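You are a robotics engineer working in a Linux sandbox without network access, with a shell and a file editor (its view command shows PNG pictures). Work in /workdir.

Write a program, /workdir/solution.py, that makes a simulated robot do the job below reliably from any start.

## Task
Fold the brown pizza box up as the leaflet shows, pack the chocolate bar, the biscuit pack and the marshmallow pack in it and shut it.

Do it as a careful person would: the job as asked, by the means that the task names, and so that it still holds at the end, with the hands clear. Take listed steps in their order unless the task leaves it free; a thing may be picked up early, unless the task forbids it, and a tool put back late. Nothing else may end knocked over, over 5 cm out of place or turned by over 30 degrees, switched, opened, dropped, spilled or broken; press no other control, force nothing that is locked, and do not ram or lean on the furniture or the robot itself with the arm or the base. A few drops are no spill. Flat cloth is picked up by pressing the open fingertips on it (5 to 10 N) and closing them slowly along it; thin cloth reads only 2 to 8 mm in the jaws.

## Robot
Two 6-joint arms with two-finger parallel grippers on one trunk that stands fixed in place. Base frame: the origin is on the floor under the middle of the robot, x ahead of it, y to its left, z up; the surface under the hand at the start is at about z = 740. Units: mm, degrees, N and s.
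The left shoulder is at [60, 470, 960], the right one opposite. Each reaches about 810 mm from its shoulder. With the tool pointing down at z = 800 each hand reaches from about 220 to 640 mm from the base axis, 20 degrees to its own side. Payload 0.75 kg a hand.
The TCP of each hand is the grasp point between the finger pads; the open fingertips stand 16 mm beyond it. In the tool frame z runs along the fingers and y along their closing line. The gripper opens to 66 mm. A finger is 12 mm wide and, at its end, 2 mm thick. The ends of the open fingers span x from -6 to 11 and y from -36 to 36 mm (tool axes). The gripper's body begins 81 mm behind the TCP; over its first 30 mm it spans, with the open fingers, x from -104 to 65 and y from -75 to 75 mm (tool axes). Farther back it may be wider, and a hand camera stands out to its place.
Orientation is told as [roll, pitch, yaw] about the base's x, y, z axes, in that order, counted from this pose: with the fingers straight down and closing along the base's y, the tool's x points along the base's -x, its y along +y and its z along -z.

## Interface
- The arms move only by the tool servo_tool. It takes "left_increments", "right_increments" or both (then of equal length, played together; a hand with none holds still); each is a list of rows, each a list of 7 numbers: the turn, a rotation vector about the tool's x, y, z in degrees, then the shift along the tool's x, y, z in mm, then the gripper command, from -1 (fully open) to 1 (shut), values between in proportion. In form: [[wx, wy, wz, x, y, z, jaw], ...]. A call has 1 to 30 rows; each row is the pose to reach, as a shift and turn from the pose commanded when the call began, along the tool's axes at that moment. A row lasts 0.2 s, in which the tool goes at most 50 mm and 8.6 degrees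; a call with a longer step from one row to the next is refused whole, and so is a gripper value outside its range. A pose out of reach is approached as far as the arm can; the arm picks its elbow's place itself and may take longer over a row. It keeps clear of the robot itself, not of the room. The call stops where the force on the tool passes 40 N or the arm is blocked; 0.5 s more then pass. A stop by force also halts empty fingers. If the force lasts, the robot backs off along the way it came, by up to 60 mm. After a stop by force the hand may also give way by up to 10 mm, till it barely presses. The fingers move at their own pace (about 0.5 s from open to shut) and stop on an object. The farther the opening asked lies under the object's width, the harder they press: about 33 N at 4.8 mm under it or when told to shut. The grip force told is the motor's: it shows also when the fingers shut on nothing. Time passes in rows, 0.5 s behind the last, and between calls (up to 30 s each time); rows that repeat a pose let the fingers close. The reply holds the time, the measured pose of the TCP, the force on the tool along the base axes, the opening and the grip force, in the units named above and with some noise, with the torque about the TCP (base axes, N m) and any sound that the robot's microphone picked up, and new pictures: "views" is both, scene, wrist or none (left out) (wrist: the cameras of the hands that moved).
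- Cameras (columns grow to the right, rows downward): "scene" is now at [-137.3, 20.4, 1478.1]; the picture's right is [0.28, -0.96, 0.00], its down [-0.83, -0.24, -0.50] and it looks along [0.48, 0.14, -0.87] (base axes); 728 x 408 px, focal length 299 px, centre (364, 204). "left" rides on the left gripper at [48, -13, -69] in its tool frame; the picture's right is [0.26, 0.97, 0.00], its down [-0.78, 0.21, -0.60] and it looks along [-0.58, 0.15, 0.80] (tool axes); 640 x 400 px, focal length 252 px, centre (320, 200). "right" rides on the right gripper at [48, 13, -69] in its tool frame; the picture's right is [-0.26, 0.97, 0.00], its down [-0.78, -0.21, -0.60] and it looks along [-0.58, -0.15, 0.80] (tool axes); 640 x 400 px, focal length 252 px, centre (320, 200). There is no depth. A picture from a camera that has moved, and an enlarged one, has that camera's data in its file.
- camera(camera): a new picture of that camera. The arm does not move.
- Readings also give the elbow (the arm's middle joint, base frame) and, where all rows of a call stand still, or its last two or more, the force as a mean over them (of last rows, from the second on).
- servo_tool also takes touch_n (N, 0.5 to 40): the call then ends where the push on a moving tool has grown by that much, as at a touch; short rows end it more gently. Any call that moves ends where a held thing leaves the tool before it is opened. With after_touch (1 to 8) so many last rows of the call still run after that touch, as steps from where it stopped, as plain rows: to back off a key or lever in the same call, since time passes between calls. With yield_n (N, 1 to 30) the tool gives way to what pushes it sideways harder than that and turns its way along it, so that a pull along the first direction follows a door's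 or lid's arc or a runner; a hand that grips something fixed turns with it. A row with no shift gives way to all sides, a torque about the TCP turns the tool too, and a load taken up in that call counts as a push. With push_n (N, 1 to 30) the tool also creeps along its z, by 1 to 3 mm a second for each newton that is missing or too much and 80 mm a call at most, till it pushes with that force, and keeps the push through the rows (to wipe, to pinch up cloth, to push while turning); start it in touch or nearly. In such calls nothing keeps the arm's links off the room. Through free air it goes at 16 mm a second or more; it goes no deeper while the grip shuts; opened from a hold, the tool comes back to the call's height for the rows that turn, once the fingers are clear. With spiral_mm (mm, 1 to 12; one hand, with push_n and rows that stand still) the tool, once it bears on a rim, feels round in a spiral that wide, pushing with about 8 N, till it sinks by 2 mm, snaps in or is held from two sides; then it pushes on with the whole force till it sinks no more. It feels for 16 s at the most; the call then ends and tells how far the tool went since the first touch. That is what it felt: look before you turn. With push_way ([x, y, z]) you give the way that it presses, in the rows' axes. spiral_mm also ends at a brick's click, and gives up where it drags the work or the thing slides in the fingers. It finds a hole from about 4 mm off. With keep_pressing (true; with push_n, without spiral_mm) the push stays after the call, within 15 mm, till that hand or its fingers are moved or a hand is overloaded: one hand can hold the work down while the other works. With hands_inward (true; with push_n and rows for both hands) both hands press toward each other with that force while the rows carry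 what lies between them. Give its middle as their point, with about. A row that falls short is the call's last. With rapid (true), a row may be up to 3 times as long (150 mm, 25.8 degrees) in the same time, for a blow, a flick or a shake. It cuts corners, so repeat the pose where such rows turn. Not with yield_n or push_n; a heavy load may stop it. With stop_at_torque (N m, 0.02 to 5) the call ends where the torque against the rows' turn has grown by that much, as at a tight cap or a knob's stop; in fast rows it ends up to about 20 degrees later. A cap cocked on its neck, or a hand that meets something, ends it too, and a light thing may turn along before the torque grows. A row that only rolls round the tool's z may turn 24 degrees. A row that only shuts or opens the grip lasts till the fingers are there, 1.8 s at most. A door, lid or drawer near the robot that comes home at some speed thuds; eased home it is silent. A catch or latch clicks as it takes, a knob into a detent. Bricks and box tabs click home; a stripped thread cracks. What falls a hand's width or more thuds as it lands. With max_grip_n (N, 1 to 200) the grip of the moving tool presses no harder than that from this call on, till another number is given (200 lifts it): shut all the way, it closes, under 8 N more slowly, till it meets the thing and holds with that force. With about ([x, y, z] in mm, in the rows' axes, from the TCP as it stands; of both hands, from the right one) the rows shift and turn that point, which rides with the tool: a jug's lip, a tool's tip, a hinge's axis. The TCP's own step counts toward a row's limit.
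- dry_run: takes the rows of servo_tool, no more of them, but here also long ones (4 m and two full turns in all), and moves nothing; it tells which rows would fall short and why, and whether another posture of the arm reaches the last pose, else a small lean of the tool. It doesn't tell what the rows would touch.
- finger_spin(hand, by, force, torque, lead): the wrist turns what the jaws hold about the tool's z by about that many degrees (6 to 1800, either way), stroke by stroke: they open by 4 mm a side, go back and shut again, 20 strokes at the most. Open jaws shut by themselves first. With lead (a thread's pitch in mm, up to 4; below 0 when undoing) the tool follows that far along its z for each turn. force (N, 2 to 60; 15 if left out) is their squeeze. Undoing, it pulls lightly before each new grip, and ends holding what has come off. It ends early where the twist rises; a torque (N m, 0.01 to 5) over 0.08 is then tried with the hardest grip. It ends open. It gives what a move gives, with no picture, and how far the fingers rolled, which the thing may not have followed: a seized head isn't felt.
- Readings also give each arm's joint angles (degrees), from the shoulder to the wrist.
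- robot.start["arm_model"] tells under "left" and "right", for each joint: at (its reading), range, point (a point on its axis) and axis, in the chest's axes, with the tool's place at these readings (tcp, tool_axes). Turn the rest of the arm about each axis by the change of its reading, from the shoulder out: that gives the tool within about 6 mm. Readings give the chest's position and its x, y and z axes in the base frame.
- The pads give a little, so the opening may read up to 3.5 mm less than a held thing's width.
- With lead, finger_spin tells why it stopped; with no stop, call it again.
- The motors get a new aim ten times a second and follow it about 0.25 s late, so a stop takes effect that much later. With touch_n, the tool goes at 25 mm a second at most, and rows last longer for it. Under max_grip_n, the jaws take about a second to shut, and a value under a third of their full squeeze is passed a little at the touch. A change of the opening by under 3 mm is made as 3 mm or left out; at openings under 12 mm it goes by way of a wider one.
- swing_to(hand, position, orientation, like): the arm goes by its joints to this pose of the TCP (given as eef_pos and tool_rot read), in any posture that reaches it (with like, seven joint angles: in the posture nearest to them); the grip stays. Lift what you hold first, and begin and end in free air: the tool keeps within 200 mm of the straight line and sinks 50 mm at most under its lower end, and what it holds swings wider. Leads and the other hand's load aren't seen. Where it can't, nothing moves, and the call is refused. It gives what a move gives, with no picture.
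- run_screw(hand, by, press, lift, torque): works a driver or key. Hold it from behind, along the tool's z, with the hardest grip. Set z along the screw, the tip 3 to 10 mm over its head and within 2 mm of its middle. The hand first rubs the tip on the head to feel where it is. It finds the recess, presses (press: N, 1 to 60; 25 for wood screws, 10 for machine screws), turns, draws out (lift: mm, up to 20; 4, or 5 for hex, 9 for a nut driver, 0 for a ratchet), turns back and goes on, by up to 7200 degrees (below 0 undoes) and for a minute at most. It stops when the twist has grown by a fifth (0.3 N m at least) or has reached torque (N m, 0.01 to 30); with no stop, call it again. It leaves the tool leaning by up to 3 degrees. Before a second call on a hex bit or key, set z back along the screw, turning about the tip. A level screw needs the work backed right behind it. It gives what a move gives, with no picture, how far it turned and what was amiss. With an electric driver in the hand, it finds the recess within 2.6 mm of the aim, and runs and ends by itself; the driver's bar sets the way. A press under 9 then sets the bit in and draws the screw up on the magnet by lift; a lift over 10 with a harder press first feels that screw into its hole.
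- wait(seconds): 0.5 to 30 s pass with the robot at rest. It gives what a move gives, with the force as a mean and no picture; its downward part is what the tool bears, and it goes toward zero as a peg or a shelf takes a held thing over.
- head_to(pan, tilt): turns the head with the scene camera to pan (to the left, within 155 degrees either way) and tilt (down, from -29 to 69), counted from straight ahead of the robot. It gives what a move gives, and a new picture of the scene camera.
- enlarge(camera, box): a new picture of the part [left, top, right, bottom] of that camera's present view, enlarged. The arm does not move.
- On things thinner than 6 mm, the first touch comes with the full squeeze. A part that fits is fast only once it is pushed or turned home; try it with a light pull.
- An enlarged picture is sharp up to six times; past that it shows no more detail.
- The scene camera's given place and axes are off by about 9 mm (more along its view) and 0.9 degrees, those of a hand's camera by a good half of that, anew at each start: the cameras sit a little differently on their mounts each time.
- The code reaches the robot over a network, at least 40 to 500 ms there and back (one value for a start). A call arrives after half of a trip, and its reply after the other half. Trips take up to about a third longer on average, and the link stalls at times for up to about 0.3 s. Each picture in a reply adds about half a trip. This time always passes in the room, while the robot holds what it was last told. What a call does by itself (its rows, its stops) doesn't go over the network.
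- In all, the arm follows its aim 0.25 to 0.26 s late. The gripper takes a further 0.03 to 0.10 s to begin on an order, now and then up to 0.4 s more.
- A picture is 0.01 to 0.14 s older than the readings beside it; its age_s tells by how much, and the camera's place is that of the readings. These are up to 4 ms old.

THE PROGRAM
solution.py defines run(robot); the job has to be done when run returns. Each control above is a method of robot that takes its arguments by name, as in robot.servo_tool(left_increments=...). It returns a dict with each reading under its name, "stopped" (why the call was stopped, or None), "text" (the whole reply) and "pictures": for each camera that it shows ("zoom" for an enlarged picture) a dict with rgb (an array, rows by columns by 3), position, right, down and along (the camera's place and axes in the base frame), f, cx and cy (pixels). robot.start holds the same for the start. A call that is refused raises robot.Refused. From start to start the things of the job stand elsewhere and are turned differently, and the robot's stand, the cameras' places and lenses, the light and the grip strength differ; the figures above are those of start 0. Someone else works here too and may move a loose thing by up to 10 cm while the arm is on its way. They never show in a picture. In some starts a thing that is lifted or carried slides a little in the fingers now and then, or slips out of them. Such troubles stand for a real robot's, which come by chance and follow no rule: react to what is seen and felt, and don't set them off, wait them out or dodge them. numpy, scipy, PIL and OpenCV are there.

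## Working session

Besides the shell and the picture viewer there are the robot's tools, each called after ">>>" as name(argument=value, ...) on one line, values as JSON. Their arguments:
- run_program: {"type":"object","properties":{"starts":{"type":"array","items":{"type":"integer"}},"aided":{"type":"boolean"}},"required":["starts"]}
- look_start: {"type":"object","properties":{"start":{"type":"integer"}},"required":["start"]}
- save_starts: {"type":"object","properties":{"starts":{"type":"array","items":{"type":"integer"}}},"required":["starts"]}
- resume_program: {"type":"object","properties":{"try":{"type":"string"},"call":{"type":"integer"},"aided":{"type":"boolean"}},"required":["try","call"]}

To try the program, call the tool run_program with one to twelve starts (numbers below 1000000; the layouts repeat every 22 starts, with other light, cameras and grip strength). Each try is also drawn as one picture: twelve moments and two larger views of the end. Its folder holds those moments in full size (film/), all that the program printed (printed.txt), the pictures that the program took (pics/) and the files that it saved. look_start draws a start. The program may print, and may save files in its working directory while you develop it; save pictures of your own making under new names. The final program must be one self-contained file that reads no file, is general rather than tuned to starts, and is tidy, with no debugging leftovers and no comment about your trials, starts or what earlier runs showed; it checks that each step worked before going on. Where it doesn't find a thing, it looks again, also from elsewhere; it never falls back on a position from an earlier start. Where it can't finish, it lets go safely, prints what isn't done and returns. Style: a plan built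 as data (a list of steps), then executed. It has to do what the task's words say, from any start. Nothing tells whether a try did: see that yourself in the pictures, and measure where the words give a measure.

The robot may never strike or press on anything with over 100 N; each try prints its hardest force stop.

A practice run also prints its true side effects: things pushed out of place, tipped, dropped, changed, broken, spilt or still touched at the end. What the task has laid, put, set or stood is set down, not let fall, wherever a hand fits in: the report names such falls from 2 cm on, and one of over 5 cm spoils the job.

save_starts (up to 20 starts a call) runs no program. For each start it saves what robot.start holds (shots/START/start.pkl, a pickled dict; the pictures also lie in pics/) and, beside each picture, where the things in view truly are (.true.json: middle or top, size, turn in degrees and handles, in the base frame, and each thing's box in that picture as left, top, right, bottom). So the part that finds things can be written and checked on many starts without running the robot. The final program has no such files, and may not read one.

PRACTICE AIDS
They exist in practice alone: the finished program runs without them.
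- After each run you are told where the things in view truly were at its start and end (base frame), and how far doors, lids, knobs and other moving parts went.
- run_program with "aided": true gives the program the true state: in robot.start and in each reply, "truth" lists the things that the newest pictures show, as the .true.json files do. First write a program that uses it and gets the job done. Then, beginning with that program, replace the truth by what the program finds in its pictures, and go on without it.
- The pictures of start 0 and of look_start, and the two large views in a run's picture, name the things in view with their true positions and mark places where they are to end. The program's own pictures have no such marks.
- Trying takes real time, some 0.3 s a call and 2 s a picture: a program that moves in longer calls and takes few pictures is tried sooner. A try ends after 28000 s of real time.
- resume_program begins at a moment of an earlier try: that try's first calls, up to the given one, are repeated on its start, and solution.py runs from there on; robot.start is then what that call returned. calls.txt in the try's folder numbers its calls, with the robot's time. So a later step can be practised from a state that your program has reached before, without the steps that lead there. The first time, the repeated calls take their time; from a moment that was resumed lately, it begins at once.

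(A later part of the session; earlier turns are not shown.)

```bash
cd /workdir && sed -n 1,380p src/f_job.py
```

```text
# ---------------------------------------------------------------------------------------- the handwork

HOME = {'left': np.array([300., 380, 1000]), 'right': np.array([300., -400, 1050])}
OTHER = {'left': 'right', 'right': 'left'}
REST = np.zeros(3)
STATION = np.array([418., -44, 182])                    # where both arms reach all of the box: x, y, yaw
HEAD = (0, 55), (18, 52), (-15, 60)                     # pan and tilt from which the head looks, in turn
FARTHEST = 727.                                         # how far from its shoulder a fingertip can touch a pack
GAP = 18.                                               # how far the card is to keep from the leaflet
PRIED = 18.                                             # the angle at which a panel stays once it has been pried up
RAISED = 35.                                            # the least angle of the front wall from which it can be rolled over
GRASP = 11.                                             # how deep a panel is pinched
BITE = 13.                                              # how far below its top a pack is gripped
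STRADDLE = 35.                                          # the opening with which the fingers span the flap's crease
# The way of the flap into the box: the lid's slope, the flap's angle and the fingertip's place on it; rows to get there.
TUCK = [((66.5, 80, 27), 12), ((68, 92, 27), 14), ((69.5, 103, 27), 16), ((74, 103, 26), 10),
        ((77, 103, 25), 5), ((80, 103, 25), 5), ((83, 103, 24), 5)]


def strain(hand, p, R):
    """How awkward a pose is for an arm: under 1 where it is well within reach."""
    q = joints_of(hand, p, R)
    reach = np.linalg.norm(p - HAND * R[:, 2] - SHOULDER[hand])
    body = GRIPPER[hand] @ R.T + p
    plate = np.minimum(PLATE[0] - body[:, 0], PLATE[1] - body[:, 2]).max()
    return max((reach - 520) / 65, (q[1] + 40) / 27, (abs(q[3]) - 90) / 60, (abs(q[5]) - 110) / 45, (abs(q[4] - 70) - 25) / 28,
               1.5 + plate / 20, 1.5 + (TABLE - body[:, 2].min()) / 20)


def apart(points, hand, goal):
    """How far some points keep from the body of a gripper."""
    points = (points - goal.p) @ goal.R
    return min(np.maximum(part[0] - points, points - part[-1]).max(1).min() for part in BLOCKS[hand])


def body(hand, goal):
    return SKIN[hand] @ goal.R.T + goal.p


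def low_corner(R):
    """The place on a fingertip's edge that comes down first, along the tool's x."""
    return 2.5 - 8.5 * np.clip(8 * R[2, 0], -1, 1)


def standoff(R, finger, normal, depth):
    """How far the low corner of a pad is from an upright panel that this finger touches, reaching so deep."""
    corners = np.array([[x + flare * h - low_corner(R), finger * thick * (2 + .4 * h), -h]
                        for x, flare in ((-6, -.3), (11, .3)) for thick in (0, 1) for h in (0, -depth / R[2, 2])])
    return -(corners @ R.T @ normal).min()


class Crease:
    """A level crease in the box frame: a point of it, the way its flat panel lies, the panel's length and how far from
    upright a tool that pinches the panel has room to roll."""

    def __init__(self, name, point, out, length, most_roll=40):
        self.name, self.point, self.out, self.length = name, np.array([*point, CARD / 2]), out, length
        self.axis, self.most_roll = np.cross(out, Z), most_roll

    def turned(self, angle):
        return turn(self.axis * angle)

    def spot(self, angle, radius, outside=0.):
        """A point that turns with the panel, that far from the crease and that far off its middle plane."""
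        return self.point + self.turned(angle) @ (radius * self.out - outside * Z)


class Job:
    def __init__(self, robot):
        self.eye = Eye()
        self.arms = Arms(robot, self.eye)
        self.overview = self.view = self.crowded = None
        self.begun = set()

    # ----- poses in the box frame

    def at(self, point, R, finger=0., width=None, push=None, free=False):
        """The goal that puts a fingertip at a point; finger is its place along the closing line."""
        origin, B = self.eye.box()
        return Goal(origin + B @ (point - R @ [low_corner(R), finger, TIP_Z]), B @ R, width,
                    None if push is None else B @ push, free)

    def home(self, hand):
        toward = unit((HOME[hand] - SHOULDER[hand]) * [1, 1, 0])
        return Goal(HOME[hand], frame(-Z, np.cross(Z, toward)), None, REST, free=True)

    def lifted(self, hand, height):
        goal = self.arms.goal[hand]
        return Goal(goal.p + Z * max(0, TABLE + height - goal.p[2]), push=REST)

    def relaxed(self, hand, opening):
        """The goal at which a hand stops pressing and opens by so much, without moving."""
        return Goal(*self.arms.pose(hand), min(OPEN, self.arms.width(hand) + opening), REST)

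    # ----- looking

    def take_in(self, camera, picture, search=None, **options):
        """Fits the estimate to a picture; gives the share of the box's outline that matches."""
        if DEV.fake: return 1  # DEV
        DEV.keep(self, camera, picture, dict(options, search=search))  # DEV
        self.view = self.eye.see(camera, picture, self.arms.reply)
        if search:
            self.eye.search(self.view, *search)
        share = self.eye.update(self.view, **options)
        DEV.draw(self)  # DEV
        return share

    def turn_head(self, pan, tilt):
        reply = self.arms.call('head_to', pan=pan, tilt=tilt)
        self.overview = self.eye.see('scene', reply['pictures']['scene'], reply)

    def zoom(self, points):
        """An enlarged picture from the head of the part of the room around these points."""
        view = self.overview
        uv = view.project(self.eye.camera(view), points)
        half = min(.49, ((np.ptp(uv, axis=0) / 2 + 10) / view.size).max()) * view.size
        middle = np.clip((uv.min(0) + uv.max(0)) / 2, half, view.size - half)
        return self.arms.call('enlarge', camera='scene', box=[int(v) for v in np.r_[middle - half, middle + half]])['pictures']['zoom']

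    def look_from_head(self, names, shift):
        picture = self.zoom(np.vstack(self.eye.box_hulls()))
        return self.take_in('scene', picture, names and (names, shift), reaches=(24, 14, 8, 4, 3))

    def seek_box(self, turns, names, before, share=0.):
        """Seeks the box all over the table, if need be with the head turned otherwise, for a better fit than it has."""
        best = share, self.eye.state()
        for pan, tilt in HEAD:
            self.eye.restore(before)
            self.turn_head(pan, tilt)
            self.eye.find_box(self.overview, turns)
            share = self.look_from_head([*self.eye.limp, *names], 12)
            DEV.state(self, 'sought')  # DEV
            if share > best[0]:
                best = share, self.eye.state()
            if best[0] > .45:
                return self.eye.restore(best[1])
        self.eye.restore(before)
        raise Failed('the box is not to be seen')

    def recheck(self, *names):
        """Follows the box, and the creases named, in a picture from the head; gives how far it has moved."""
        before, pose = self.eye.state(), self.eye.x[Eye.BOX]
        self.eye.loosen(6, 1.5)
        share = self.look_from_head(names, 24)
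        if share < .6:
            self.seek_box(np.arange(-45, 46, 3), names, before, share)
        return np.linalg.norm((self.eye.x[Eye.BOX] - pose) * [1, 1, 3])

    def glance(self, hand):
        """Follows the box in a picture from the head, and in the one that the last move brought from this hand."""
        picture = self.arms.reply['pictures'][hand]
        if self.recheck() > 25:
            raise Failed('the box has moved')
        before = self.eye.state()
        self.eye.slacken(hand)
        pose = self.arms.pose(hand)[0]  # DEV
        if self.take_in(hand, picture) < .6:
            DEV.log('poor hand fit', round(self.eye.share, 2))  # DEV
            self.eye.restore(before)
        if np.linalg.norm(self.arms.pose(hand)[0] - pose) > 2: DEV.log('hand off', hand, self.eye.box()[1].T @ (self.arms.pose(hand)[0] - pose), round(self.eye.share, 2))  # DEV

    def gauge(self, name, low=40, high=130):
        """The angle of a standing panel, by its cut edge in the last picture; where that does not show, the estimate."""
        if DEV.fake: return self.eye.angle(name)  # DEV
        angle = self.eye.flutes(self.view, name, np.arange(low, high, 1.))
        DEV.log('gauge', name, angle and round(angle, 1), round(self.eye.ripple.max(), 2), round(self.eye.angle(name), 1), DEV.true(name))  # DEV
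        if angle is not None:
            self.eye.expect(name, angle, 3)
        return self.eye.angle(name)

    # ----- getting ready

    def survey(self):
        """Finds the flat blank."""
        self.arms.move({hand: [self.lifted(hand, 260), self.home(hand), Goal(width=OPEN)] for hand in HANDS})
        if DEV.fake: return self.turn_head(0, 55), self.eye.forget(Eye.BOX, DEV.fake, [1, 1, 1])  # DEV
        self.eye.x[Eye.BOX] = STATION
        self.turn_head(*HEAD[0])
        self.eye.balance(self.overview, [PLATE_HULL], GREY)
        self.seek_box(np.arange(-180, 180, 3), [], self.eye.state())
        self.eye.balance(self.view, self.eye.box_hulls(), BROWN)

    def calibrate(self):
        """Each hand looks at the flat blank in several postures, which tells where it truly is."""
        (origin, B), before, views = self.eye.box(), self.eye.state(), []
        for veer, lean, roll, height in ((0, 30, 0, 130), (40, 35, -30, 110), (-40, 35, 30, 110), (0, 25, 70, 90), (0, 25, -70, 90)):
            paths = {}
            for hand, spot in (('left', -130 * Y), ('right', 190 * Y)):
                spot = np.maximum(origin + B @ spot, [STATION[0], -np.inf, 0])
                toward = turn(Z * veer) @ unit((spot - SHOULDER[hand]) * [1, 1, 0])
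                R = turn(np.cross(toward, Z) * lean) @ frame(-Z, np.cross(Z, toward)) @ turn(Z * roll)
                sight = R @ [-.3, 0, 1]
                paths[hand] = [Goal(spot + sight * height / sight[2] * [.5, .5, 1], R, OPEN, free=True), Goal()]
            reply = self.arms.move(paths, views='wrist')
            if DEV.fake: continue  # DEV
            for hand in HANDS: DEV.keep(self, hand, reply['pictures'][hand], {})  # DEV
            views += [self.eye.see(hand, reply['pictures'][hand], reply) for hand in HANDS]
        self.clear(*HANDS, height=200)
        if DEV.fake: return  # DEV
        shares = self.eye.calibrate(views)
        DEV.log('calibrated', np.int32(100 * shares.T).tolist(), *[self.eye.offsets(hand) for hand in HANDS])  # DEV
        if np.sort(shares, 0)[1].min() < .5 or self.recheck() > 5:
            self.eye.restore(before)
            raise Failed("the hands' pictures do not agree with the head's")

    def crowding(self, poses):
        """For each pose of the box, by how much its card is too near the leaflet."""
        card = place(panel_frames(self.eye.x[Eye.ANGLES]), EDGE_PANEL, EDGE_POINT)
        return np.array([View.sample(self.crowded, cells(card @ turn(Z * yaw).T + [x, y, 0])[None]).max() for x, y, yaw in poses])

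    def station(self):
        """Where the box is to be worked on: as near the best place as the leaflet allows."""
        shifts = np.mgrid[-12:13:4, -40:41:4, -8:9:2].reshape(3, -1).T
        return STATION + shifts[(((shifts / [10, 30, 6]) ** 2).sum(1) + self.crowding(STATION + shifts) / 2).argmin()]

    def way_to(self, pose):
        way = pose - self.eye.x[Eye.BOX]
        return np.r_[way[:2], wrap(way[2])]

    def make_room(self):
        """Notes where the leaflet stands, and lays aside the packs that are in the box's way to its station."""
        eye = self.eye
        for _ in PACKS:
            self.turn_head(*HEAD[0])
            self.crowded = np.maximum(0, GAP + CELL / 2 - CELL * cv2.distanceTransform(np.uint8(1 - eye.bulk(self.overview)), cv2.DIST_L2, 0))
            station = self.station()
            way = np.linspace(station, station - self.way_to(station), 10)
            taken = cv2.erode(footprint([hull for pose in way for hull in eye.box_hulls(pose)]), disc(3))
            taken |= cv2.dilate(footprint(eye.box_hulls(station)), disc(2))
            found = {name: eye.fit_pack(self.overview, name) for name in PACKS}
            DEV.log('room', station, self.crowding([STATION, station]), *[np.r_[pose, 100 * fit] for pose, fit in found.values()])  # DEV
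            names = [name for name, (pose, fit) in found.items() if fit > .5 and (footprint([pack_hull(name, pose)]) & taken).any()]
            spot = names and self.free_spot(eye.bare(self.overview) * (1 - cv2.dilate(taken, disc(6))))
            if not spot:
                return
            self.transfer(names[0], spot, [(0, 30), (0, 4), (0, -1.5)])

    def free_spot(self, free):
        """The handiest spot (box frame), if any, on a map's free part for a pack that points at the left shoulder."""
        (origin, B), out = self.eye.box(), MAP - SHOULDER['left'][:2]
        reach, bearing = np.linalg.norm(out, axis=2), np.degrees(np.arctan2(out[..., 1], out[..., 0]))
        cost = np.full(reach.shape, np.inf)
        for yaw in range(-80, 21, 10):
            fits = (share_of(free, beyond_box(yaw, (145, 90)) < 0) > .99) & (abs(bearing - yaw) <= 5)
            cost[fits] = abs(reach[fits] - 480)
        cell = np.unravel_index(cost.argmin(), cost.shape)
        DEV.log('spot', MAP[cell], bearing[cell], cost[cell])  # DEV
        if cost[cell] < 190:
            return *(B.T @ (np.r_[MAP[cell], TABLE] - origin))[:2], bearing[cell] - self.eye.x[Eye.BOX][2]

    # ----- holding and pinching

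    def tool(self, lean, toward, closing):
        """Tool axes (box frame): fingers leaning from straight down toward a level direction."""
        return frame(turn(np.cross(toward, Z) * lean) @ -Z, closing)

    def cost(self, hand, goals):
        """Under 1 if all these goals are within reach and clear of everything."""
        return max(max(strain(hand, goal.p, goal.R), 1.5 - self.room(hand, goal) / 16, .5) for goal in goals)

    def room(self, hand, goal):
        """How far the body of the gripper keeps from the card and from the other gripper."""
        (origin, B), other = self.eye.box(), self.arms.goal[OTHER[hand]]
        card = place(panel_frames(self.eye.x[Eye.ANGLES]), EDGE_PANEL, EDGE_POINT) @ B.T + origin
        return min(apart(card, hand, goal), apart(body(OTHER[hand], other), hand, goal) - 15,
                   apart(body(hand, goal), OTHER[hand], other) - 15)

    def go_over(self, hand, goal, height=150, check=False, **options):
        """Brings a hand through free air to a goal and trims it there; with check, sees that the box is still in place."""
        last = self.arms.goal[hand]
        if np.linalg.norm((goal.p - last.p)[:2]) < 15 and np.linalg.norm(turn_of(goal.R @ last.R.T)) < 10:
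            height = 0
        above = Goal(goal.p + Z * max(0, TABLE + height - goal.p[2]), goal.R, goal.width, REST, free=True)
        routes = [[self.lifted(hand, height), Goal(above.p + back * unit(HOME[hand] - above.p), goal.R, goal.width, REST, free=True), above]
                  for back in (0, 80, 160)]
        route = max(routes, key=lambda route: min(8, *[self.room(hand, row) for row in self.arms.rows(hand, route, 30, 12)[1:]]))
        self.arms.move({hand: route + [goal, Goal()]}, **options)
        self.arms.trim(hand)
        if check and self.recheck() > 25:
            raise Failed('the box has moved')

    def bear_down(self, hand, goal, force, start=2):
        """Sets a hand down and makes it press with that force."""
        near = [Goal(goal.p + start * Z, goal.R, goal.width, REST)] if start else []
        self.arms.move({hand: near + [Goal(goal.p, goal.R, goal.width, -force * Z), Goal(), Goal()]}, speed=6)
        self.press(hand, force)

    def press(self, hand, force):
        for _ in range(4):
            lack = force - self.arms.force(hand)[2]
            if abs(lack) < 2.5 or DEV.fake: break  # DEV
            if abs(lack) < 2.5:
                break
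            self.arms.move({hand: [Goal(push=self.arms.goal[hand].push - np.clip(1.3 * lack, -8, 9) * Z), Goal(), Goal()]})

    def hold(self, hand, point, toward, force=20., later=lambda goal: goal, width=OPEN):
        """Presses the box on the table with both open fingertips; later tells where a goal is yet to be taken."""
        tools = [turn(Z * veer * toward[1]) @ self.tool(lean, toward, s * np.cross(Z, toward))
                 for lean in (15, 22, 30, 38, 45) for s in (1, -1) for veer in (0, 25)]
        R = min(tools, key=lambda R: self.cost(hand, [self.at(point, R), later(self.at(point, R))])
                + (GRIPPER[hand] @ R.T @ toward).max() / 100 + (1 + R[2, 2]) + abs(R[0, 2]) / 4)
        self.go_over(hand, self.at(point + 15 * Z, R, width=width), check=True)
        self.bear_down(hand, self.at(point, R), force)
        DEV.hand(self, hand, f'hold {R[:, 2] * 10}')  # DEV

    def clear(self, *hands, height=170):
        self.arms.move({hand: [self.relaxed(hand, 0), self.lifted(hand, height), self.home(hand), Goal()] for hand in hands})
        for hand in hands:
            self.arms.trim(hand)

    def withdraw(self):
        """Lets go of whatever is held or pressed, and takes both hands clear."""
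        arms = self.arms
        for hand in HANDS:
            arms.take_over(hand, min(OPEN, arms.width(hand)))
            p, R = arms.pose(hand)
            if p[2] < TABLE + 220:
                wide = Goal(p + 6 * Z, width=OPEN if arms.width(hand) > .8 else None)
                arms.attempt({hand: [Goal(), self.relaxed(hand, 16), Goal(), wide, Goal(), Goal(), Goal(p - 30 * R[:, 2] + 40 * Z)]}, speed=14)
        arms.attempt({hand: [self.lifted(hand, 200), self.home(hand), Goal(width=OPEN)] for hand in HANDS})
        for hand in HANDS:
            arms.trim(hand)

    def drag(self, slack):
        """Slides the box to its station, unless it is that near; it is turned only while its lid lies flat."""
        station, flat = self.station(), self.eye.angle('back') < 15
        if (station != STATION).any(): DEV.log('station', station, self.eye.x[Eye.BOX], self.crowding([station, self.eye.x[Eye.BOX]]))  # DEV
        for _ in range(6):
            (origin, B), pose, way = self.eye.box(), self.eye.x[Eye.BOX], self.way_to(station) * [1, 1, flat]
            if (abs(way) < slack).all() and np.diff(self.crowding([station, pose])) < GAP / 2:
                return
            spots = {'left': (np.array([0, 5 if self.eye.angle('right front ear') > 45 else -70, CARD]), Y, OPEN)}
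            if np.linalg.norm((origin + 215 * B @ Y - SHOULDER['right'])[:2]) < 305:
                self.slide(spots, pose + 80 * unit(way * [1, 1, 0]))    # so near its shoulder, the right hand would dig in
                continue
            if flat:
                winged = self.eye.angle('left wing') > 45
                spots['right'] = np.array([0 if winged else -25, 215, CARD]), -Y, 24 if winged else OPEN
            self.slide(spots, station)
        raise Failed('the box could not be brought within reach')

    def slide(self, spots, target):
        """Presses the fingertips on the box, each hand at its spot, and moves it toward a pose; one hand does not turn it."""
        arms = self.arms

        def way():
            return self.way_to(target) * [1, 1, len(spots) - 1]

        def along(goal, share=1.):
            origin, T = self.eye.box()[0], turn(Z * share * way()[2])
            return Goal(origin + share * way() * [1, 1, 0] + T @ (goal.p - origin), T @ goal.R)

        def sliding(hand, share, first):
            """A fingertip that is pushed away from its shoulder digs in, so it is pressed less."""
            goal = along(arms.goal[hand], share)
            ahead = (goal.p - arms.goal[hand].p) / max(6, np.linalg.norm(goal.p - arms.goal[hand].p))
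            push = pressing[hand] + 4 * ahead + 5 * max(0, ahead @ unit(goal.p - SHOULDER[hand])) * Z
            return Goal(goal.p, goal.R if first else None, push=push)
        for hand, (point, toward, width) in spots.items():
            self.hold(hand, point, toward, 11, along, width)
        pressing = {hand: arms.goal[hand].push for hand in spots}
        for stroke in range(5):
            shares = np.linspace(0, 1, 3 + int(np.linalg.norm(way() * [1, 1, 4]) / 7))[1:]
            moved = arms.attempt({hand: [sliding(hand, share, stroke == 0) for share in shares] + [Goal()] for hand in spots})
            self.eye.forget(Eye.BOX, self.eye.x[Eye.BOX] + way() * (.8 if len(shares) > 5 else .4), [4, 4, 2])
            if DEV.fake: self.eye.x[Eye.BOX] += way()  # DEV
            self.recheck()
            DEV.log('dragged', way(), *[np.int32(arms.force(hand)) for hand in spots], *[arms.goal[hand].p - arms.pose(hand)[0] for hand in spots])  # DEV
            if not moved or (abs(way()) < (5, 6, 1.5)).all():
                break
            for hand in spots:                          # a hand that sticks is pressed less
                lag = np.linalg.norm(arms.goal[hand].p - arms.pose(hand)[0])
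                pressing[hand] = pressing[hand] + Z * (lag > 12) * np.clip(arms.force(hand)[2] - 7, 0, 4)
        self.clear(*spots)
        self.recheck()
        DEV.state(self, 'dragged')  # DEV

    def outer(self, crease, base, point, roll, width, command=None, push=None):
        """The goal that puts the finger on the outer side of a crease at a point, the tool rolled about it."""
        return self.at(point, crease.turned(roll) @ base, np.sign(base[:, 1] @ crease.out) * width / 2, command, push)
```

```bash
cd /workdir && sed -n 381,740p src/f_job.py
```

```text
    def inner(self, crease, base, point, roll, width, command=None, push=None):
        return self.outer(crease, base, point, roll, -width, command, push)

    def seat(self, hand, crease, base, pin):
        """Sets the open fingers down astride a flat panel, the inner one pinning the card and the outer one
        just clear of the table; gives the roll at which that is so."""
        arms, roll, idle = self.arms, -3.3, self.arms.torque(hand)
        self.bear_down(hand, self.inner(crease, base, pin, roll, OPEN), 20)
        while roll < 2:
            B = self.eye.box()[1]
            closing = B.T @ arms.pose(hand)[1][:, 1]
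            drop = -OPEN * closing[2] * np.sign(closing @ crease.out)
            if drop < 2.6 and (idle - arms.torque(hand)) @ B @ crease.axis > .02 * max(8, arms.force(hand)[2]):
                break
            roll += max(.5, drop - 3)
            arms.move({hand: [self.inner(crease, base, pin, roll, OPEN), Goal()]})
        self.press(hand, 21)
        return roll

    def pry(self, hand, crease, base, inset):
        """Bends a flat panel up with one hand: one fingertip pins the card, the other lifts the panel's edge,
        with pauses in which the crease gives. Tells for how much of the stroke, up to 1, the edge was held."""
        arms, pin, width = self.arms, crease.point - inset * crease.out + CARD / 2 * Z, crease.length + inset

        def goal(roll, command=None, push=None):
            return self.inner(crease, base, pin, roll, np.interp(roll, (20, 38), (width - 2, width - 5)), command, push)
        self.go_over(hand, self.inner(crease, base, pin + 25 * Z, 0, OPEN, OPEN), views='wrist')
        self.glance(hand)
        roll = self.seat(hand, crease, base, pin)
        DEV.hand(self, hand, f'seat {roll:.1f} {arms.goal[hand].push[2]:.0f}', crease.name)  # DEV
        arms.move({hand: [goal(roll, width - 18), Goal(), Goal(), Goal()]}, max_grip_n=13.5)
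        stages = [roll + np.r_[-.8, -1.5, np.arange(-1.5, 7, .8)], *np.split(np.linspace(roll + 7.5, 21, 15), 3), np.r_[22.5:39:2, 38.5, 38.5]]
        push, held = arms.goal[hand].push, 0
        for rolls in stages:
            moved = arms.attempt({hand: [goal(roll, push=push * np.interp(roll, (21, 33), (1, .65))) for roll in rolls]})
            DEV.hand(self, hand, 'stage', crease.name)  # DEV
            if DEV.fake: arms.reply[hand + '_grasp_force'] = 9  # DEV
            if not moved or arms.grip(hand) < 2:
                break
            held += 1
            push = push + Z * (np.clip(arms.force(hand)[2] - 27, 0, 12) - (held == 1) * np.clip(19 - arms.force(hand)[2], 0, 6))
        roll, width = rolls[-1], min(OPEN, arms.width(hand) + 4)
        arms.move({hand: [Goal(push=.4 * arms.goal[hand].push), self.relaxed(hand, 4), Goal(), self.inner(crease, base, pin + 25 * Z, roll, width),
                          self.inner(crease, base, pin + 25 * Z, roll - 8, OPEN, OPEN), self.inner(crease, base, pin + 25 * Z, 0, OPEN), Goal()]},
                  spin=5, views='wrist')
        arms.trim(hand)
        DEV.hand(self, hand, 'rolled', crease.name)  # DEV
        if held > 1:
            self.eye.expect(crease.name, min(30, self.eye.angle(crease.name) + (15 if held == len(stages) else 9)), 7)
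        return held / len(stages)

    def pinch(self, hand, crease, base, rest):
        """Closes the jaws on a panel that stands open at an angle, rising with its edge; tells whether they hold it."""
        arms, path, opening = self.arms, [], None

        def deepest(angle):
            return crease.length * np.sin(np.radians(angle)) - min(5, rest / 5)
        for angle in np.linspace(rest, 90, 12):
            overlap = min(deepest(angle), np.interp(angle, (55, 88), (max(deepest(rest), GRASP), GRASP)))
            width = overlap / np.tan(np.radians(angle)) + CARD / np.sin(np.radians(angle))
            tip = crease.spot(angle, crease.length, CARD / 2) - overlap * Z
            path.append(self.outer(crease, base, tip, 0, width, opening, REST))
            opening = width - 3 if width > 9 else 0     # a row late, as the jaws answer sooner than the arm
        arms.move({hand: path[:1] + [Goal()] + path + [Goal(width=0), Goal()]}, speed=8, max_grip_n=200)
        DEV.hand(self, hand, 'pinched', crease.name)  # DEV
        for _ in range(2):
            if arms.grip(hand) < 15 and self.holds_card(hand):      # the jaws have stopped on the slanting panel
                arms.move({hand: [Goal(width=arms.width(hand) + 3.5), Goal(), Goal(width=0), Goal(), Goal()]})
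                DEV.hand(self, hand, 'pinched anew', crease.name)  # DEV
        return self.holds_card(hand, 3.4) and np.linalg.norm(arms.pose(hand)[0] - arms.goal[hand].p) < 13

    def holds_card(self, hand, most=9):
        return .8 < self.arms.width(hand) < most

    def take(self, hand, crease, base, inset=9.5, strokes=1, slope=0.):
        """Gets the edge of a panel between the fingers, upright; one that lies flat is first bent up by so many strokes.
        The slope is that of the panel it hangs on."""
        rest = min(90, slope + self.eye.angle(crease.name))
        for _ in range(4):
            if rest > 35:
                self.go_over(hand, self.at(crease.spot(rest, crease.length) + 25 * Z, base, width=OPEN), views='wrist')
            else:
                rest, done = PRIED, 0
                for _ in range(strokes + 2):
                    held = self.pry(hand, crease, base, inset)
                    done += 1 if held == 1 or done >= 1 else .34 * (held > .3)
                    if done >= strokes:
                        break
            self.glance(hand)
            DEV.state(self, 'pried')  # DEV
            if self.pinch(hand, crease, base, rest):
                return self.eye.expect(crease.name, 50, 10)
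            self.arms.move({hand: [self.relaxed(hand, 20), Goal(), self.lifted(hand, 100)]})
            rest, strokes = PRIED, 1
            self.eye.expect(crease.name, rest, 10)
        raise Failed(f'the {crease.name} could not be lifted')

    def bend(self, hand, crease, base, start, end, **options):
        """Turns a pinched panel about its crease; far over, the tool stops rolling and the panel tilts in the jaws."""
        path = []
        for angle in np.linspace(start, end, int(abs(end - start) / 5) + 2):
            roll = min(angle - 90, crease.most_roll)
            tilt = np.radians(angle - 90 - roll)
            width = GRASP * np.sin(tilt) + CARD * np.cos(tilt)
            push = np.interp(angle, (90, 130, 160), (5, 9, 24) if end > start else (3, 4, 8))
            path.append(self.outer(crease, base, crease.spot(angle, crease.length - GRASP, CARD / 2), roll, width, push=-push * Z))
        self.arms.move({hand: path + [Goal(), Goal()]}, **options)
        DEV.look(self, hand)  # DEV
        DEV.hand(self, hand, f'bent {end}', crease.name)  # DEV
        if not self.holds_card(hand, 16):
            raise Failed(f'the {crease.name} has slipped from the fingers')

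    def press_fold(self, hand, crease, base, fold):
        """Presses a panel that lies far over until the height of the outer fingertip shows that angle, and holds it."""
        arms, finger = self.arms, np.sign(base[:, 1] @ crease.out)
        for _ in range(6):
            (p, R), B = arms.pose(hand), self.eye.box()[1]
            tip = p + R @ [low_corner(B.T @ R), finger * arms.width(hand) / 2, TIP_Z]
            excess = tip[2] - TABLE - crease.spot(fold, crease.length - GRASP, CARD / 2)[2]
            DEV.look(self, hand)  # DEV
            DEV.hand(self, hand, f'excess {excess:.1f}', crease.name)  # DEV
            if excess < .7 or arms.force(hand)[2] > 30:
                break
            arms.move({hand: [Goal(push=arms.goal[hand].push - min(5, 1.5 * excess + 1) * Z), Goal(), Goal()]})
        arms.move({hand: [Goal(push=.88 * arms.goal[hand].push)] + [Goal()] * 26})

    def choose_base(self, hand, crease, poses):
        """The lean of the tool along a crease that is best for some poses: (point, roll about the crease)."""
        def cost(R):
            goals = [self.at(point, crease.turned(roll) @ R) for point, roll in poses]
            rolls = np.array([joints_of(hand, goal.p, goal.R)[3::2] for goal in goals])
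            flips = np.ptp(rolls, axis=0).max() > 200   # a wrist joint would have to pass its end
            return self.cost(hand, goals) + .3 * (1 + R[2, 2]) + flips
        return min((self.tool(lean, np.cross(Z, crease.out), s * crease.out) for lean in range(-45, 46, 5) for s in (1, -1)), key=cost)

    def stand(self, crease, anchor, fold, rest, ears=()):
        """Lifts a flat panel while the left hand holds the blank at a spot, and folds it so far that it stays upright."""
        hand = 'right'
        self.hold('left', np.array([*anchor, CARD]), Y)
        base = self.choose_base(hand, crease, [(crease.spot(roll, 25), roll) for roll in (0, 20, 29, 38)]
                                + [(crease.spot(fold, 35), crease.most_roll), (crease.spot(0, 25) + 130 * Z, 0)])
        DEV.log('base', base[:, 2], base[:, 0])  # DEV
        self.take(hand, crease, base, strokes=2)
        self.clear('left')
        self.bend(hand, crease, base, 90, 130)
        self.eye.expect(crease.name, 75, 12)
        for name in ears:                               # the flat walls bend them outward
            self.eye.expect(name, -43, 6)
        self.bend(hand, crease, base, 130, fold, max_grip_n=9)
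        self.press_fold(hand, crease, base, fold)
        DEV.look(self, hand)  # DEV
        DEV.hand(self, hand, 'held', crease.name)  # DEV
        self.bend(hand, crease, base, fold, 125)
        self.bend(hand, crease, base, 125, rest, max_grip_n=200)
        self.arms.move({hand: [Goal(push=REST), Goal(width=30), Goal(width=OPEN), Goal(), self.lifted(hand, 110)]})
        self.eye.expect(crease.name, min(rest, 97), 3)
        self.clear(hand)
        self.recheck()
        if not -7 < self.gauge(crease.name) - min(rest, 97) < 12:
            raise Failed(f'the {crease.name} does not stay upright')

    def stand_side(self, side):
        sign = SIDES[side]
        self.stand(Crease(side + ' side', (91.5 * sign, 46 - 11 * sign), sign * X, 51.5), (0, -125), 162, 92,
                   (side + ' front ear', side + ' back ear'))

    def steady(self, hand, crease, toward, angle, depth=24., force=10.):
        """Pinches an upright panel and holds it at an angle, pressing it on the table; gives the goal for any angle."""
        point = crease.spot(angle, crease.length - depth)
        tools = [crease.turned(angle - 90) @ self.tool(lean, toward, s * crease.out) for lean in (22, 30, 38, 45) for s in (1, -1)]
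        R = min(tools, key=lambda R: self.cost(hand, [self.at(point, R)]) + (GRIPPER[hand] @ R.T @ toward).max() / 100 + 1 + R[2, 2])
        self.go_over(hand, self.at(point + (depth + 20) * Z, R, width=OPEN), height=120, views='wrist')
        self.glance(hand)
        self.arms.move({hand: [self.at(point, R, width=30), Goal(), Goal(width=16), Goal(width=0), Goal(), Goal(), Goal(push=-force * Z), Goal()]},
                       speed=12, max_grip_n=200)
        DEV.hand(self, hand, 'steady', crease.name)  # DEV
        if not self.holds_card(hand):
            raise Failed(f'the {crease.name} is not between the fingers')
        self.eye.expect(crease.name, angle, 2)
        return lambda other: self.at(crease.spot(other, crease.length - depth), crease.turned(other - angle) @ R)

    def let_go(self, hand, height=110):
        self.arms.move({hand: [self.relaxed(hand, 0), Goal(width=26), Goal(), Goal(self.arms.pose(hand)[0] + 45 * Z), self.lifted(hand, height)]})

    def fold_ear(self, side, end):
        """One hand holds a side wall leaning out a little, so that its ear swings clear of the floor. A finger of
        the other sweeps the ear round, and the jaws squeeze it toward the wall."""
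        hand, sign = 'right' if end > 0 else 'left', SIDES[side]
        name, wall = f'{side} {"back" if end > 0 else "front"} ear', Crease(side + ' side', (91.5 * sign, -40 * end), sign * X, 51.5)
        self.gauge(name, -75, 115)
        held = self.steady(OTHER[hand], wall, end * Y, 86)

        def sweeping(style, angle, lift=0.):
            R, E = turn(Z * np.interp(angle, (-20, 70), (style[1], 0))) @ style[0], turn(Z * sign * end * angle)
            outer, normal = np.sign(sign * R[0, 1]), sign * E @ X
            point = [93.5 * sign, 93.2 * end, 32 + lift] + 40 * end * E @ Y + (CARD / 2 + standoff(R, -outer, normal, 19)) * normal
            width = np.clip(95.5 - sign * point[0] + np.interp(angle, (124, 142), (12, 0)), 14, OPEN)
            return self.at(point, R, -outer * width / 2, width)
        first, last = self.eye.angle(name) - 18, 154
        styles = [(self.tool(lean, -end * Y, s * X), -veer * end) for lean in range(15, 41, 5) for s in (1, -1) for veer in (0, 20, 35)]
        style = min(styles, key=lambda style: 1 + style[0][2, 2] + abs(style[1]) / 200
                    + self.cost(hand, [sweeping(style, angle) for angle in (first, 0, 40, 100, last)]))
        DEV.log('style', style[0][:, 2] * 10, style[1], [round(self.cost(hand, [sweeping(style, angle)]), 1) for angle in (first, 0, 40, 100, last)])  # DEV
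        above = sweeping(style, 0, 45)
        self.go_over(hand, Goal(above.p, above.R, OPEN), height=110, views='wrist')
        self.glance(hand)
        first = self.eye.angle(name) - 18
        self.arms.move({hand: [sweeping(style, first, 40), sweeping(style, first), Goal()]})
        self.arms.move({hand: [sweeping(style, angle) for angle in np.linspace(first, 124, 20)] + [Goal()]}, speed=9)
        DEV.look(self, hand)  # DEV
        DEV.hand(self, hand, 'half', name, side + ' side')  # DEV
        self.arms.move({hand: [sweeping(style, angle) for angle in np.linspace(130, last, 5)] + [Goal()] * 10}, speed=6)
        DEV.look(self, hand)  # DEV
        DEV.hand(self, hand, 'full', name, side + ' side')  # DEV
        self.arms.move({hand: [sweeping(style, angle) for angle in np.linspace(146, 66, 9)] + [sweeping(style, 66, 70)]}, speed=10)
        self.arms.move({OTHER[hand]: [held(91.5), Goal()]})
        self.let_go(OTHER[hand])
        DEV.look(self, hand)  # DEV
        DEV.hand(self, hand, 'left', name, side + ' side')  # DEV
        self.eye.expect(name, 87, 6)
        self.eye.expect(wall.name, 91, 2)
        self.clear(*HANDS)
        self.recheck()
        self.gauge(wall.name)
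        if not 62 < self.gauge(name, -75, 115) < 100:
            raise Failed(f'the {name} does not stay folded')

    def raise_front(self):
        """Lifts the front wall upright by the edge of the inner wall that hangs on it."""
        hand, crease = 'left', Crease('inner', (0, -154.2), -Y, 48.1)
        front, rim = self.eye.angle('front'), self.eye.angle('rim')
        crease.point = on_panel('inner', crease.point, {'front': front, 'rim': rim})
        self.hold('right', np.array([0, 125, CARD]), -Y)
        base = self.choose_base(hand, crease, [(crease.spot(0, 25), 0), (crease.spot(38, 25), 38), (np.array([0, -80, 90]), 15)])
        self.take(hand, crease, base, inset=11, slope=front + rim)
        radius = np.clip(self.tip(hand, low_corner(base))[2] - crease.point[2], crease.length - GRASP, crease.length - 4)

        def carried(front, over):
            point = on_panel('inner', (0, -154.2 - radius, CARD / 2), {'front': front, 'inner': over})
            return self.at(point, crease.turned(min(15, front + over - 90)) @ base, push=-2 * Z)
        self.arms.move({hand: [carried(*pose) for pose in np.linspace((front, 90 - front), (55, 50), 8)]
                        + [carried(*pose) for pose in np.linspace((55, 50), (92, 25), 8)] + [Goal()] * 14})
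        DEV.look(self, hand)  # DEV
        DEV.hand(self, hand, 'up', 'front', 'rim', 'inner', 'right front ear', 'right side')  # DEV
        self.arms.move({hand: [carried(*pose) for pose in np.linspace((92, 25), (58, 32), 6)]
                        + [Goal(push=REST), Goal(width=30), Goal(width=48), Goal(), self.lifted(hand, 150)]})
        DEV.look(self, hand)  # DEV
        DEV.hand(self, hand, 'left', 'front', 'rim', 'inner', 'right front ear', 'right side')  # DEV
        self.clear(hand)
        for name, angle, spread in (('front', 47, 8), ('rim', 1, 1), ('inner', 38, 3)):
            self.eye.expect(name, angle, spread)
        self.recheck('front')
        DEV.state(self, 'raised')  # DEV
        if self.eye.angle('front') < RAISED:
            raise Failed('the front wall does not stay up')

    def roll_inner(self):
        """One fingertip takes the inner wall over and down while the other backs the front wall."""
        if self.arms.clicks >= 2:
            return self.check_front()
        if self.eye.angle('front') < RAISED:
            self.raise_front()
        hand, crease, base = 'left', Crease('inner', (0, -96.6), -Y, 51.3), self.tool(13, -X, -Y)
        front, over = self.eye.angle('front'), self.eye.angle('rim') + self.eye.angle('inner')
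        fresh = over < 70

        def pushing(front, over, outside=0., squeeze=0.):
            rim = np.interp(over, (60, 130, 180), (0, 10, 60))
            point = on_panel('inner', (-55, -193, -outside), {'front': front, 'rim': rim, 'inner': over - rim})
            lean = min(35 if fresh else 20, .8 * (180 - over))
            width = 52 if over < 90 else min(52, (point[1] + 98.1 + np.interp(over, (90, 130), (4, 0))) / np.cos(np.radians(lean)))
            return self.inner(crease, base, point, -lean, width, max(0, width - squeeze), -np.interp(over, (60, 120, 150, 175), (0, 8, 6, 3)) * Z)

        def backing(front, lean, width=OPEN, outside=0., push=0.):
            return self.outer(crease, base, on_panel('front', (-55, -138, -outside), {'front': front}), -lean, width, width, push * Y)
        if not self.arms.goal['right'].push.any():
            self.hold('right', np.array([0, 125, CARD]), -Y)
        names = 'front', 'rim', 'inner', 'right front ear', 'right side', 'left front ear', 'left side'  # DEV
        if fresh:
            upright = 90, max(45, over)
            start, path = pushing(front, over, 22), np.r_[np.linspace((front, over), upright, 8), np.linspace(upright, (90, 130), 12)]
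            self.go_over(hand, start, height=150)
        else:                                           # it has been rolled over before: the outer finger leads
            first, path = backing(front, 45, outside=10), np.linspace((90, 105), (90, 130), 6)
            self.go_over(hand, Goal(first.p - 45 * first.R[:, 2], first.R, OPEN), height=150)
            self.arms.move({hand: [first] + [backing(angle, lean, push=push) for angle, lean, push in np.linspace((front, 45, 0), (91, 30, 5), 8)]
                            + [Goal(), backing(91, 30, 45, push=5), Goal(), backing(91, 20, 45, push=4)]}, speed=8)
            DEV.look(self, hand); DEV.hand(self, hand, 'backed', *names)  # DEV
        moved = self.arms.attempt({hand: [pushing(*pose) for pose in path] + [Goal()]}, speed=8)
        DEV.hand(self, hand, 'over', *names)  # DEV
        down = [pushing(90, over, 0, np.interp(over, (130, 165, 180), (0, 4, 10))) for over in np.linspace(130, 180, 14)]
        moved = moved and self.arms.attempt({hand: down + [Goal()] * 3}, speed=6)
        DEV.look(self, hand); DEV.hand(self, hand, 'shut', *names)  # DEV
        if moved and 4 < self.arms.width(hand) < 20:
            self.lock_tabs()
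        self.arms.move({hand: [self.relaxed(hand, 0), Goal(width=OPEN), Goal(), Goal(), self.lifted(hand, 110)]})
        self.clear(*HANDS)
        self.check_front()

    def lock_tabs(self):
        """Presses on the rim and eases the squeeze on the walls, till the tabs are heard to click."""
        arms, R = self.arms, self.tool(38, -X, X)
        beside = self.at(np.array([86., 0, 98]), R, width=0)
        self.go_over('right', beside, height=100)
        top, seated = np.array([65, self.tip('left', 2.5)[1] - 1, 56]), False
        for force in (25, 28, 30, 32, 32, 34):
            if not seated:
                arms.move({'right': [self.at(top - 20 * R[:, 2], R), Goal()]}, speed=16)
                arms.trim('right')
                self.bear_down('right', self.at(top, R), 20)
            self.press('right', force)
            miss = self.tip('right', 2.5) - top
            DEV.log('miss', top, miss)  # DEV
            seated = miss[2] > -7
            if not seated:                              # it has slid off the rim
                arms.move({'right': [self.relaxed('right', 0), self.at(top + miss * [1, 1, 0] + 16 * Z, R)]}, speed=10)
                top[1] -= 4 * np.sign(miss[1])
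                continue
            for width, grip in ((0, 200), (0, 5), (12.5, 200)):
                arms.move({'left': [Goal(width=width)] + [Goal()] * 5}, max_grip_n=grip)
                DEV.hand(self, 'left', 'eased', 'front', 'rim', 'inner')  # DEV
            DEV.hand(self, 'right', 'top', 'front', 'rim', 'inner')  # DEV
            if arms.clicks >= 2:
                self.press('right', 32)
                arms.move({'right': [Goal()] * 28})     # the creases settle
                DEV.hand(self, 'right', 'home', 'front', 'rim', 'inner')  # DEV
                break
        arms.attempt({'right': [self.relaxed('right', 0), self.at(top - 20 * R[:, 2], R), beside]})

    def check_front(self):
        for name in ('front', 'rim', 'inner', 'right side', 'left side', 'right front ear', 'left front ear'):
            self.eye.expect(name, 90, 1)
        self.recheck('front')
        if self.eye.angle('front') < 80:
            self.eye.expect('rim', 20, 5)
            self.eye.expect('inner', 85, 8)
            self.recheck('front', 'inner')
            self.arms.clicks = 0
            raise Failed('the tabs have not locked')
        self.eye.expect('front', 90, 1)

    def raise_back(self):
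        """Lifts the lid by its flap and draws it taut, which stands the back wall up; then lays it out again."""
        arms, hand, crease = self.arms, 'right', Crease('flap', (0, 331), Y, 41.7)
        self.hold('left', np.array([0, 25, CARD]), Y, 24)
        base = self.choose_base(hand, crease, [(crease.spot(0, 25), 0), (crease.spot(38, 25), 38), (crease.spot(55, 30), -35),
                                               (np.array([0, 40, 260]), 0)])
        self.take(hand, crease, base)

        def carried(back, lid, flap, pull):
            point = on_panel('flap', (0, 331 + crease.length - GRASP, CARD / 2), dict(back=back, lid=lid, flap=flap))
            return self.at(point, crease.turned(back + lid + flap - 90) @ base, push=pull * crease.turned(back + lid) @ Y)

        def arc(*poses):
            return [carried(*pose) for a, b in zip(poses, poses[1:]) for pose in np.linspace(a, b, 7)[1:]]
        upright, flat = (91, 14, -10, 11), (0, 0, 55, 9)
        arms.move({hand: arc((0, 0, 60, 0), (40, 6, 40, 5), upright) + [Goal()] * 3}, speed=22)
        DEV.look(self, hand); DEV.hand(self, hand, 'up', 'back', 'lid', 'flap')  # DEV
        arms.move({hand: arc(upright, (45, 0, 35, 2), flat)}, speed=22)
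```

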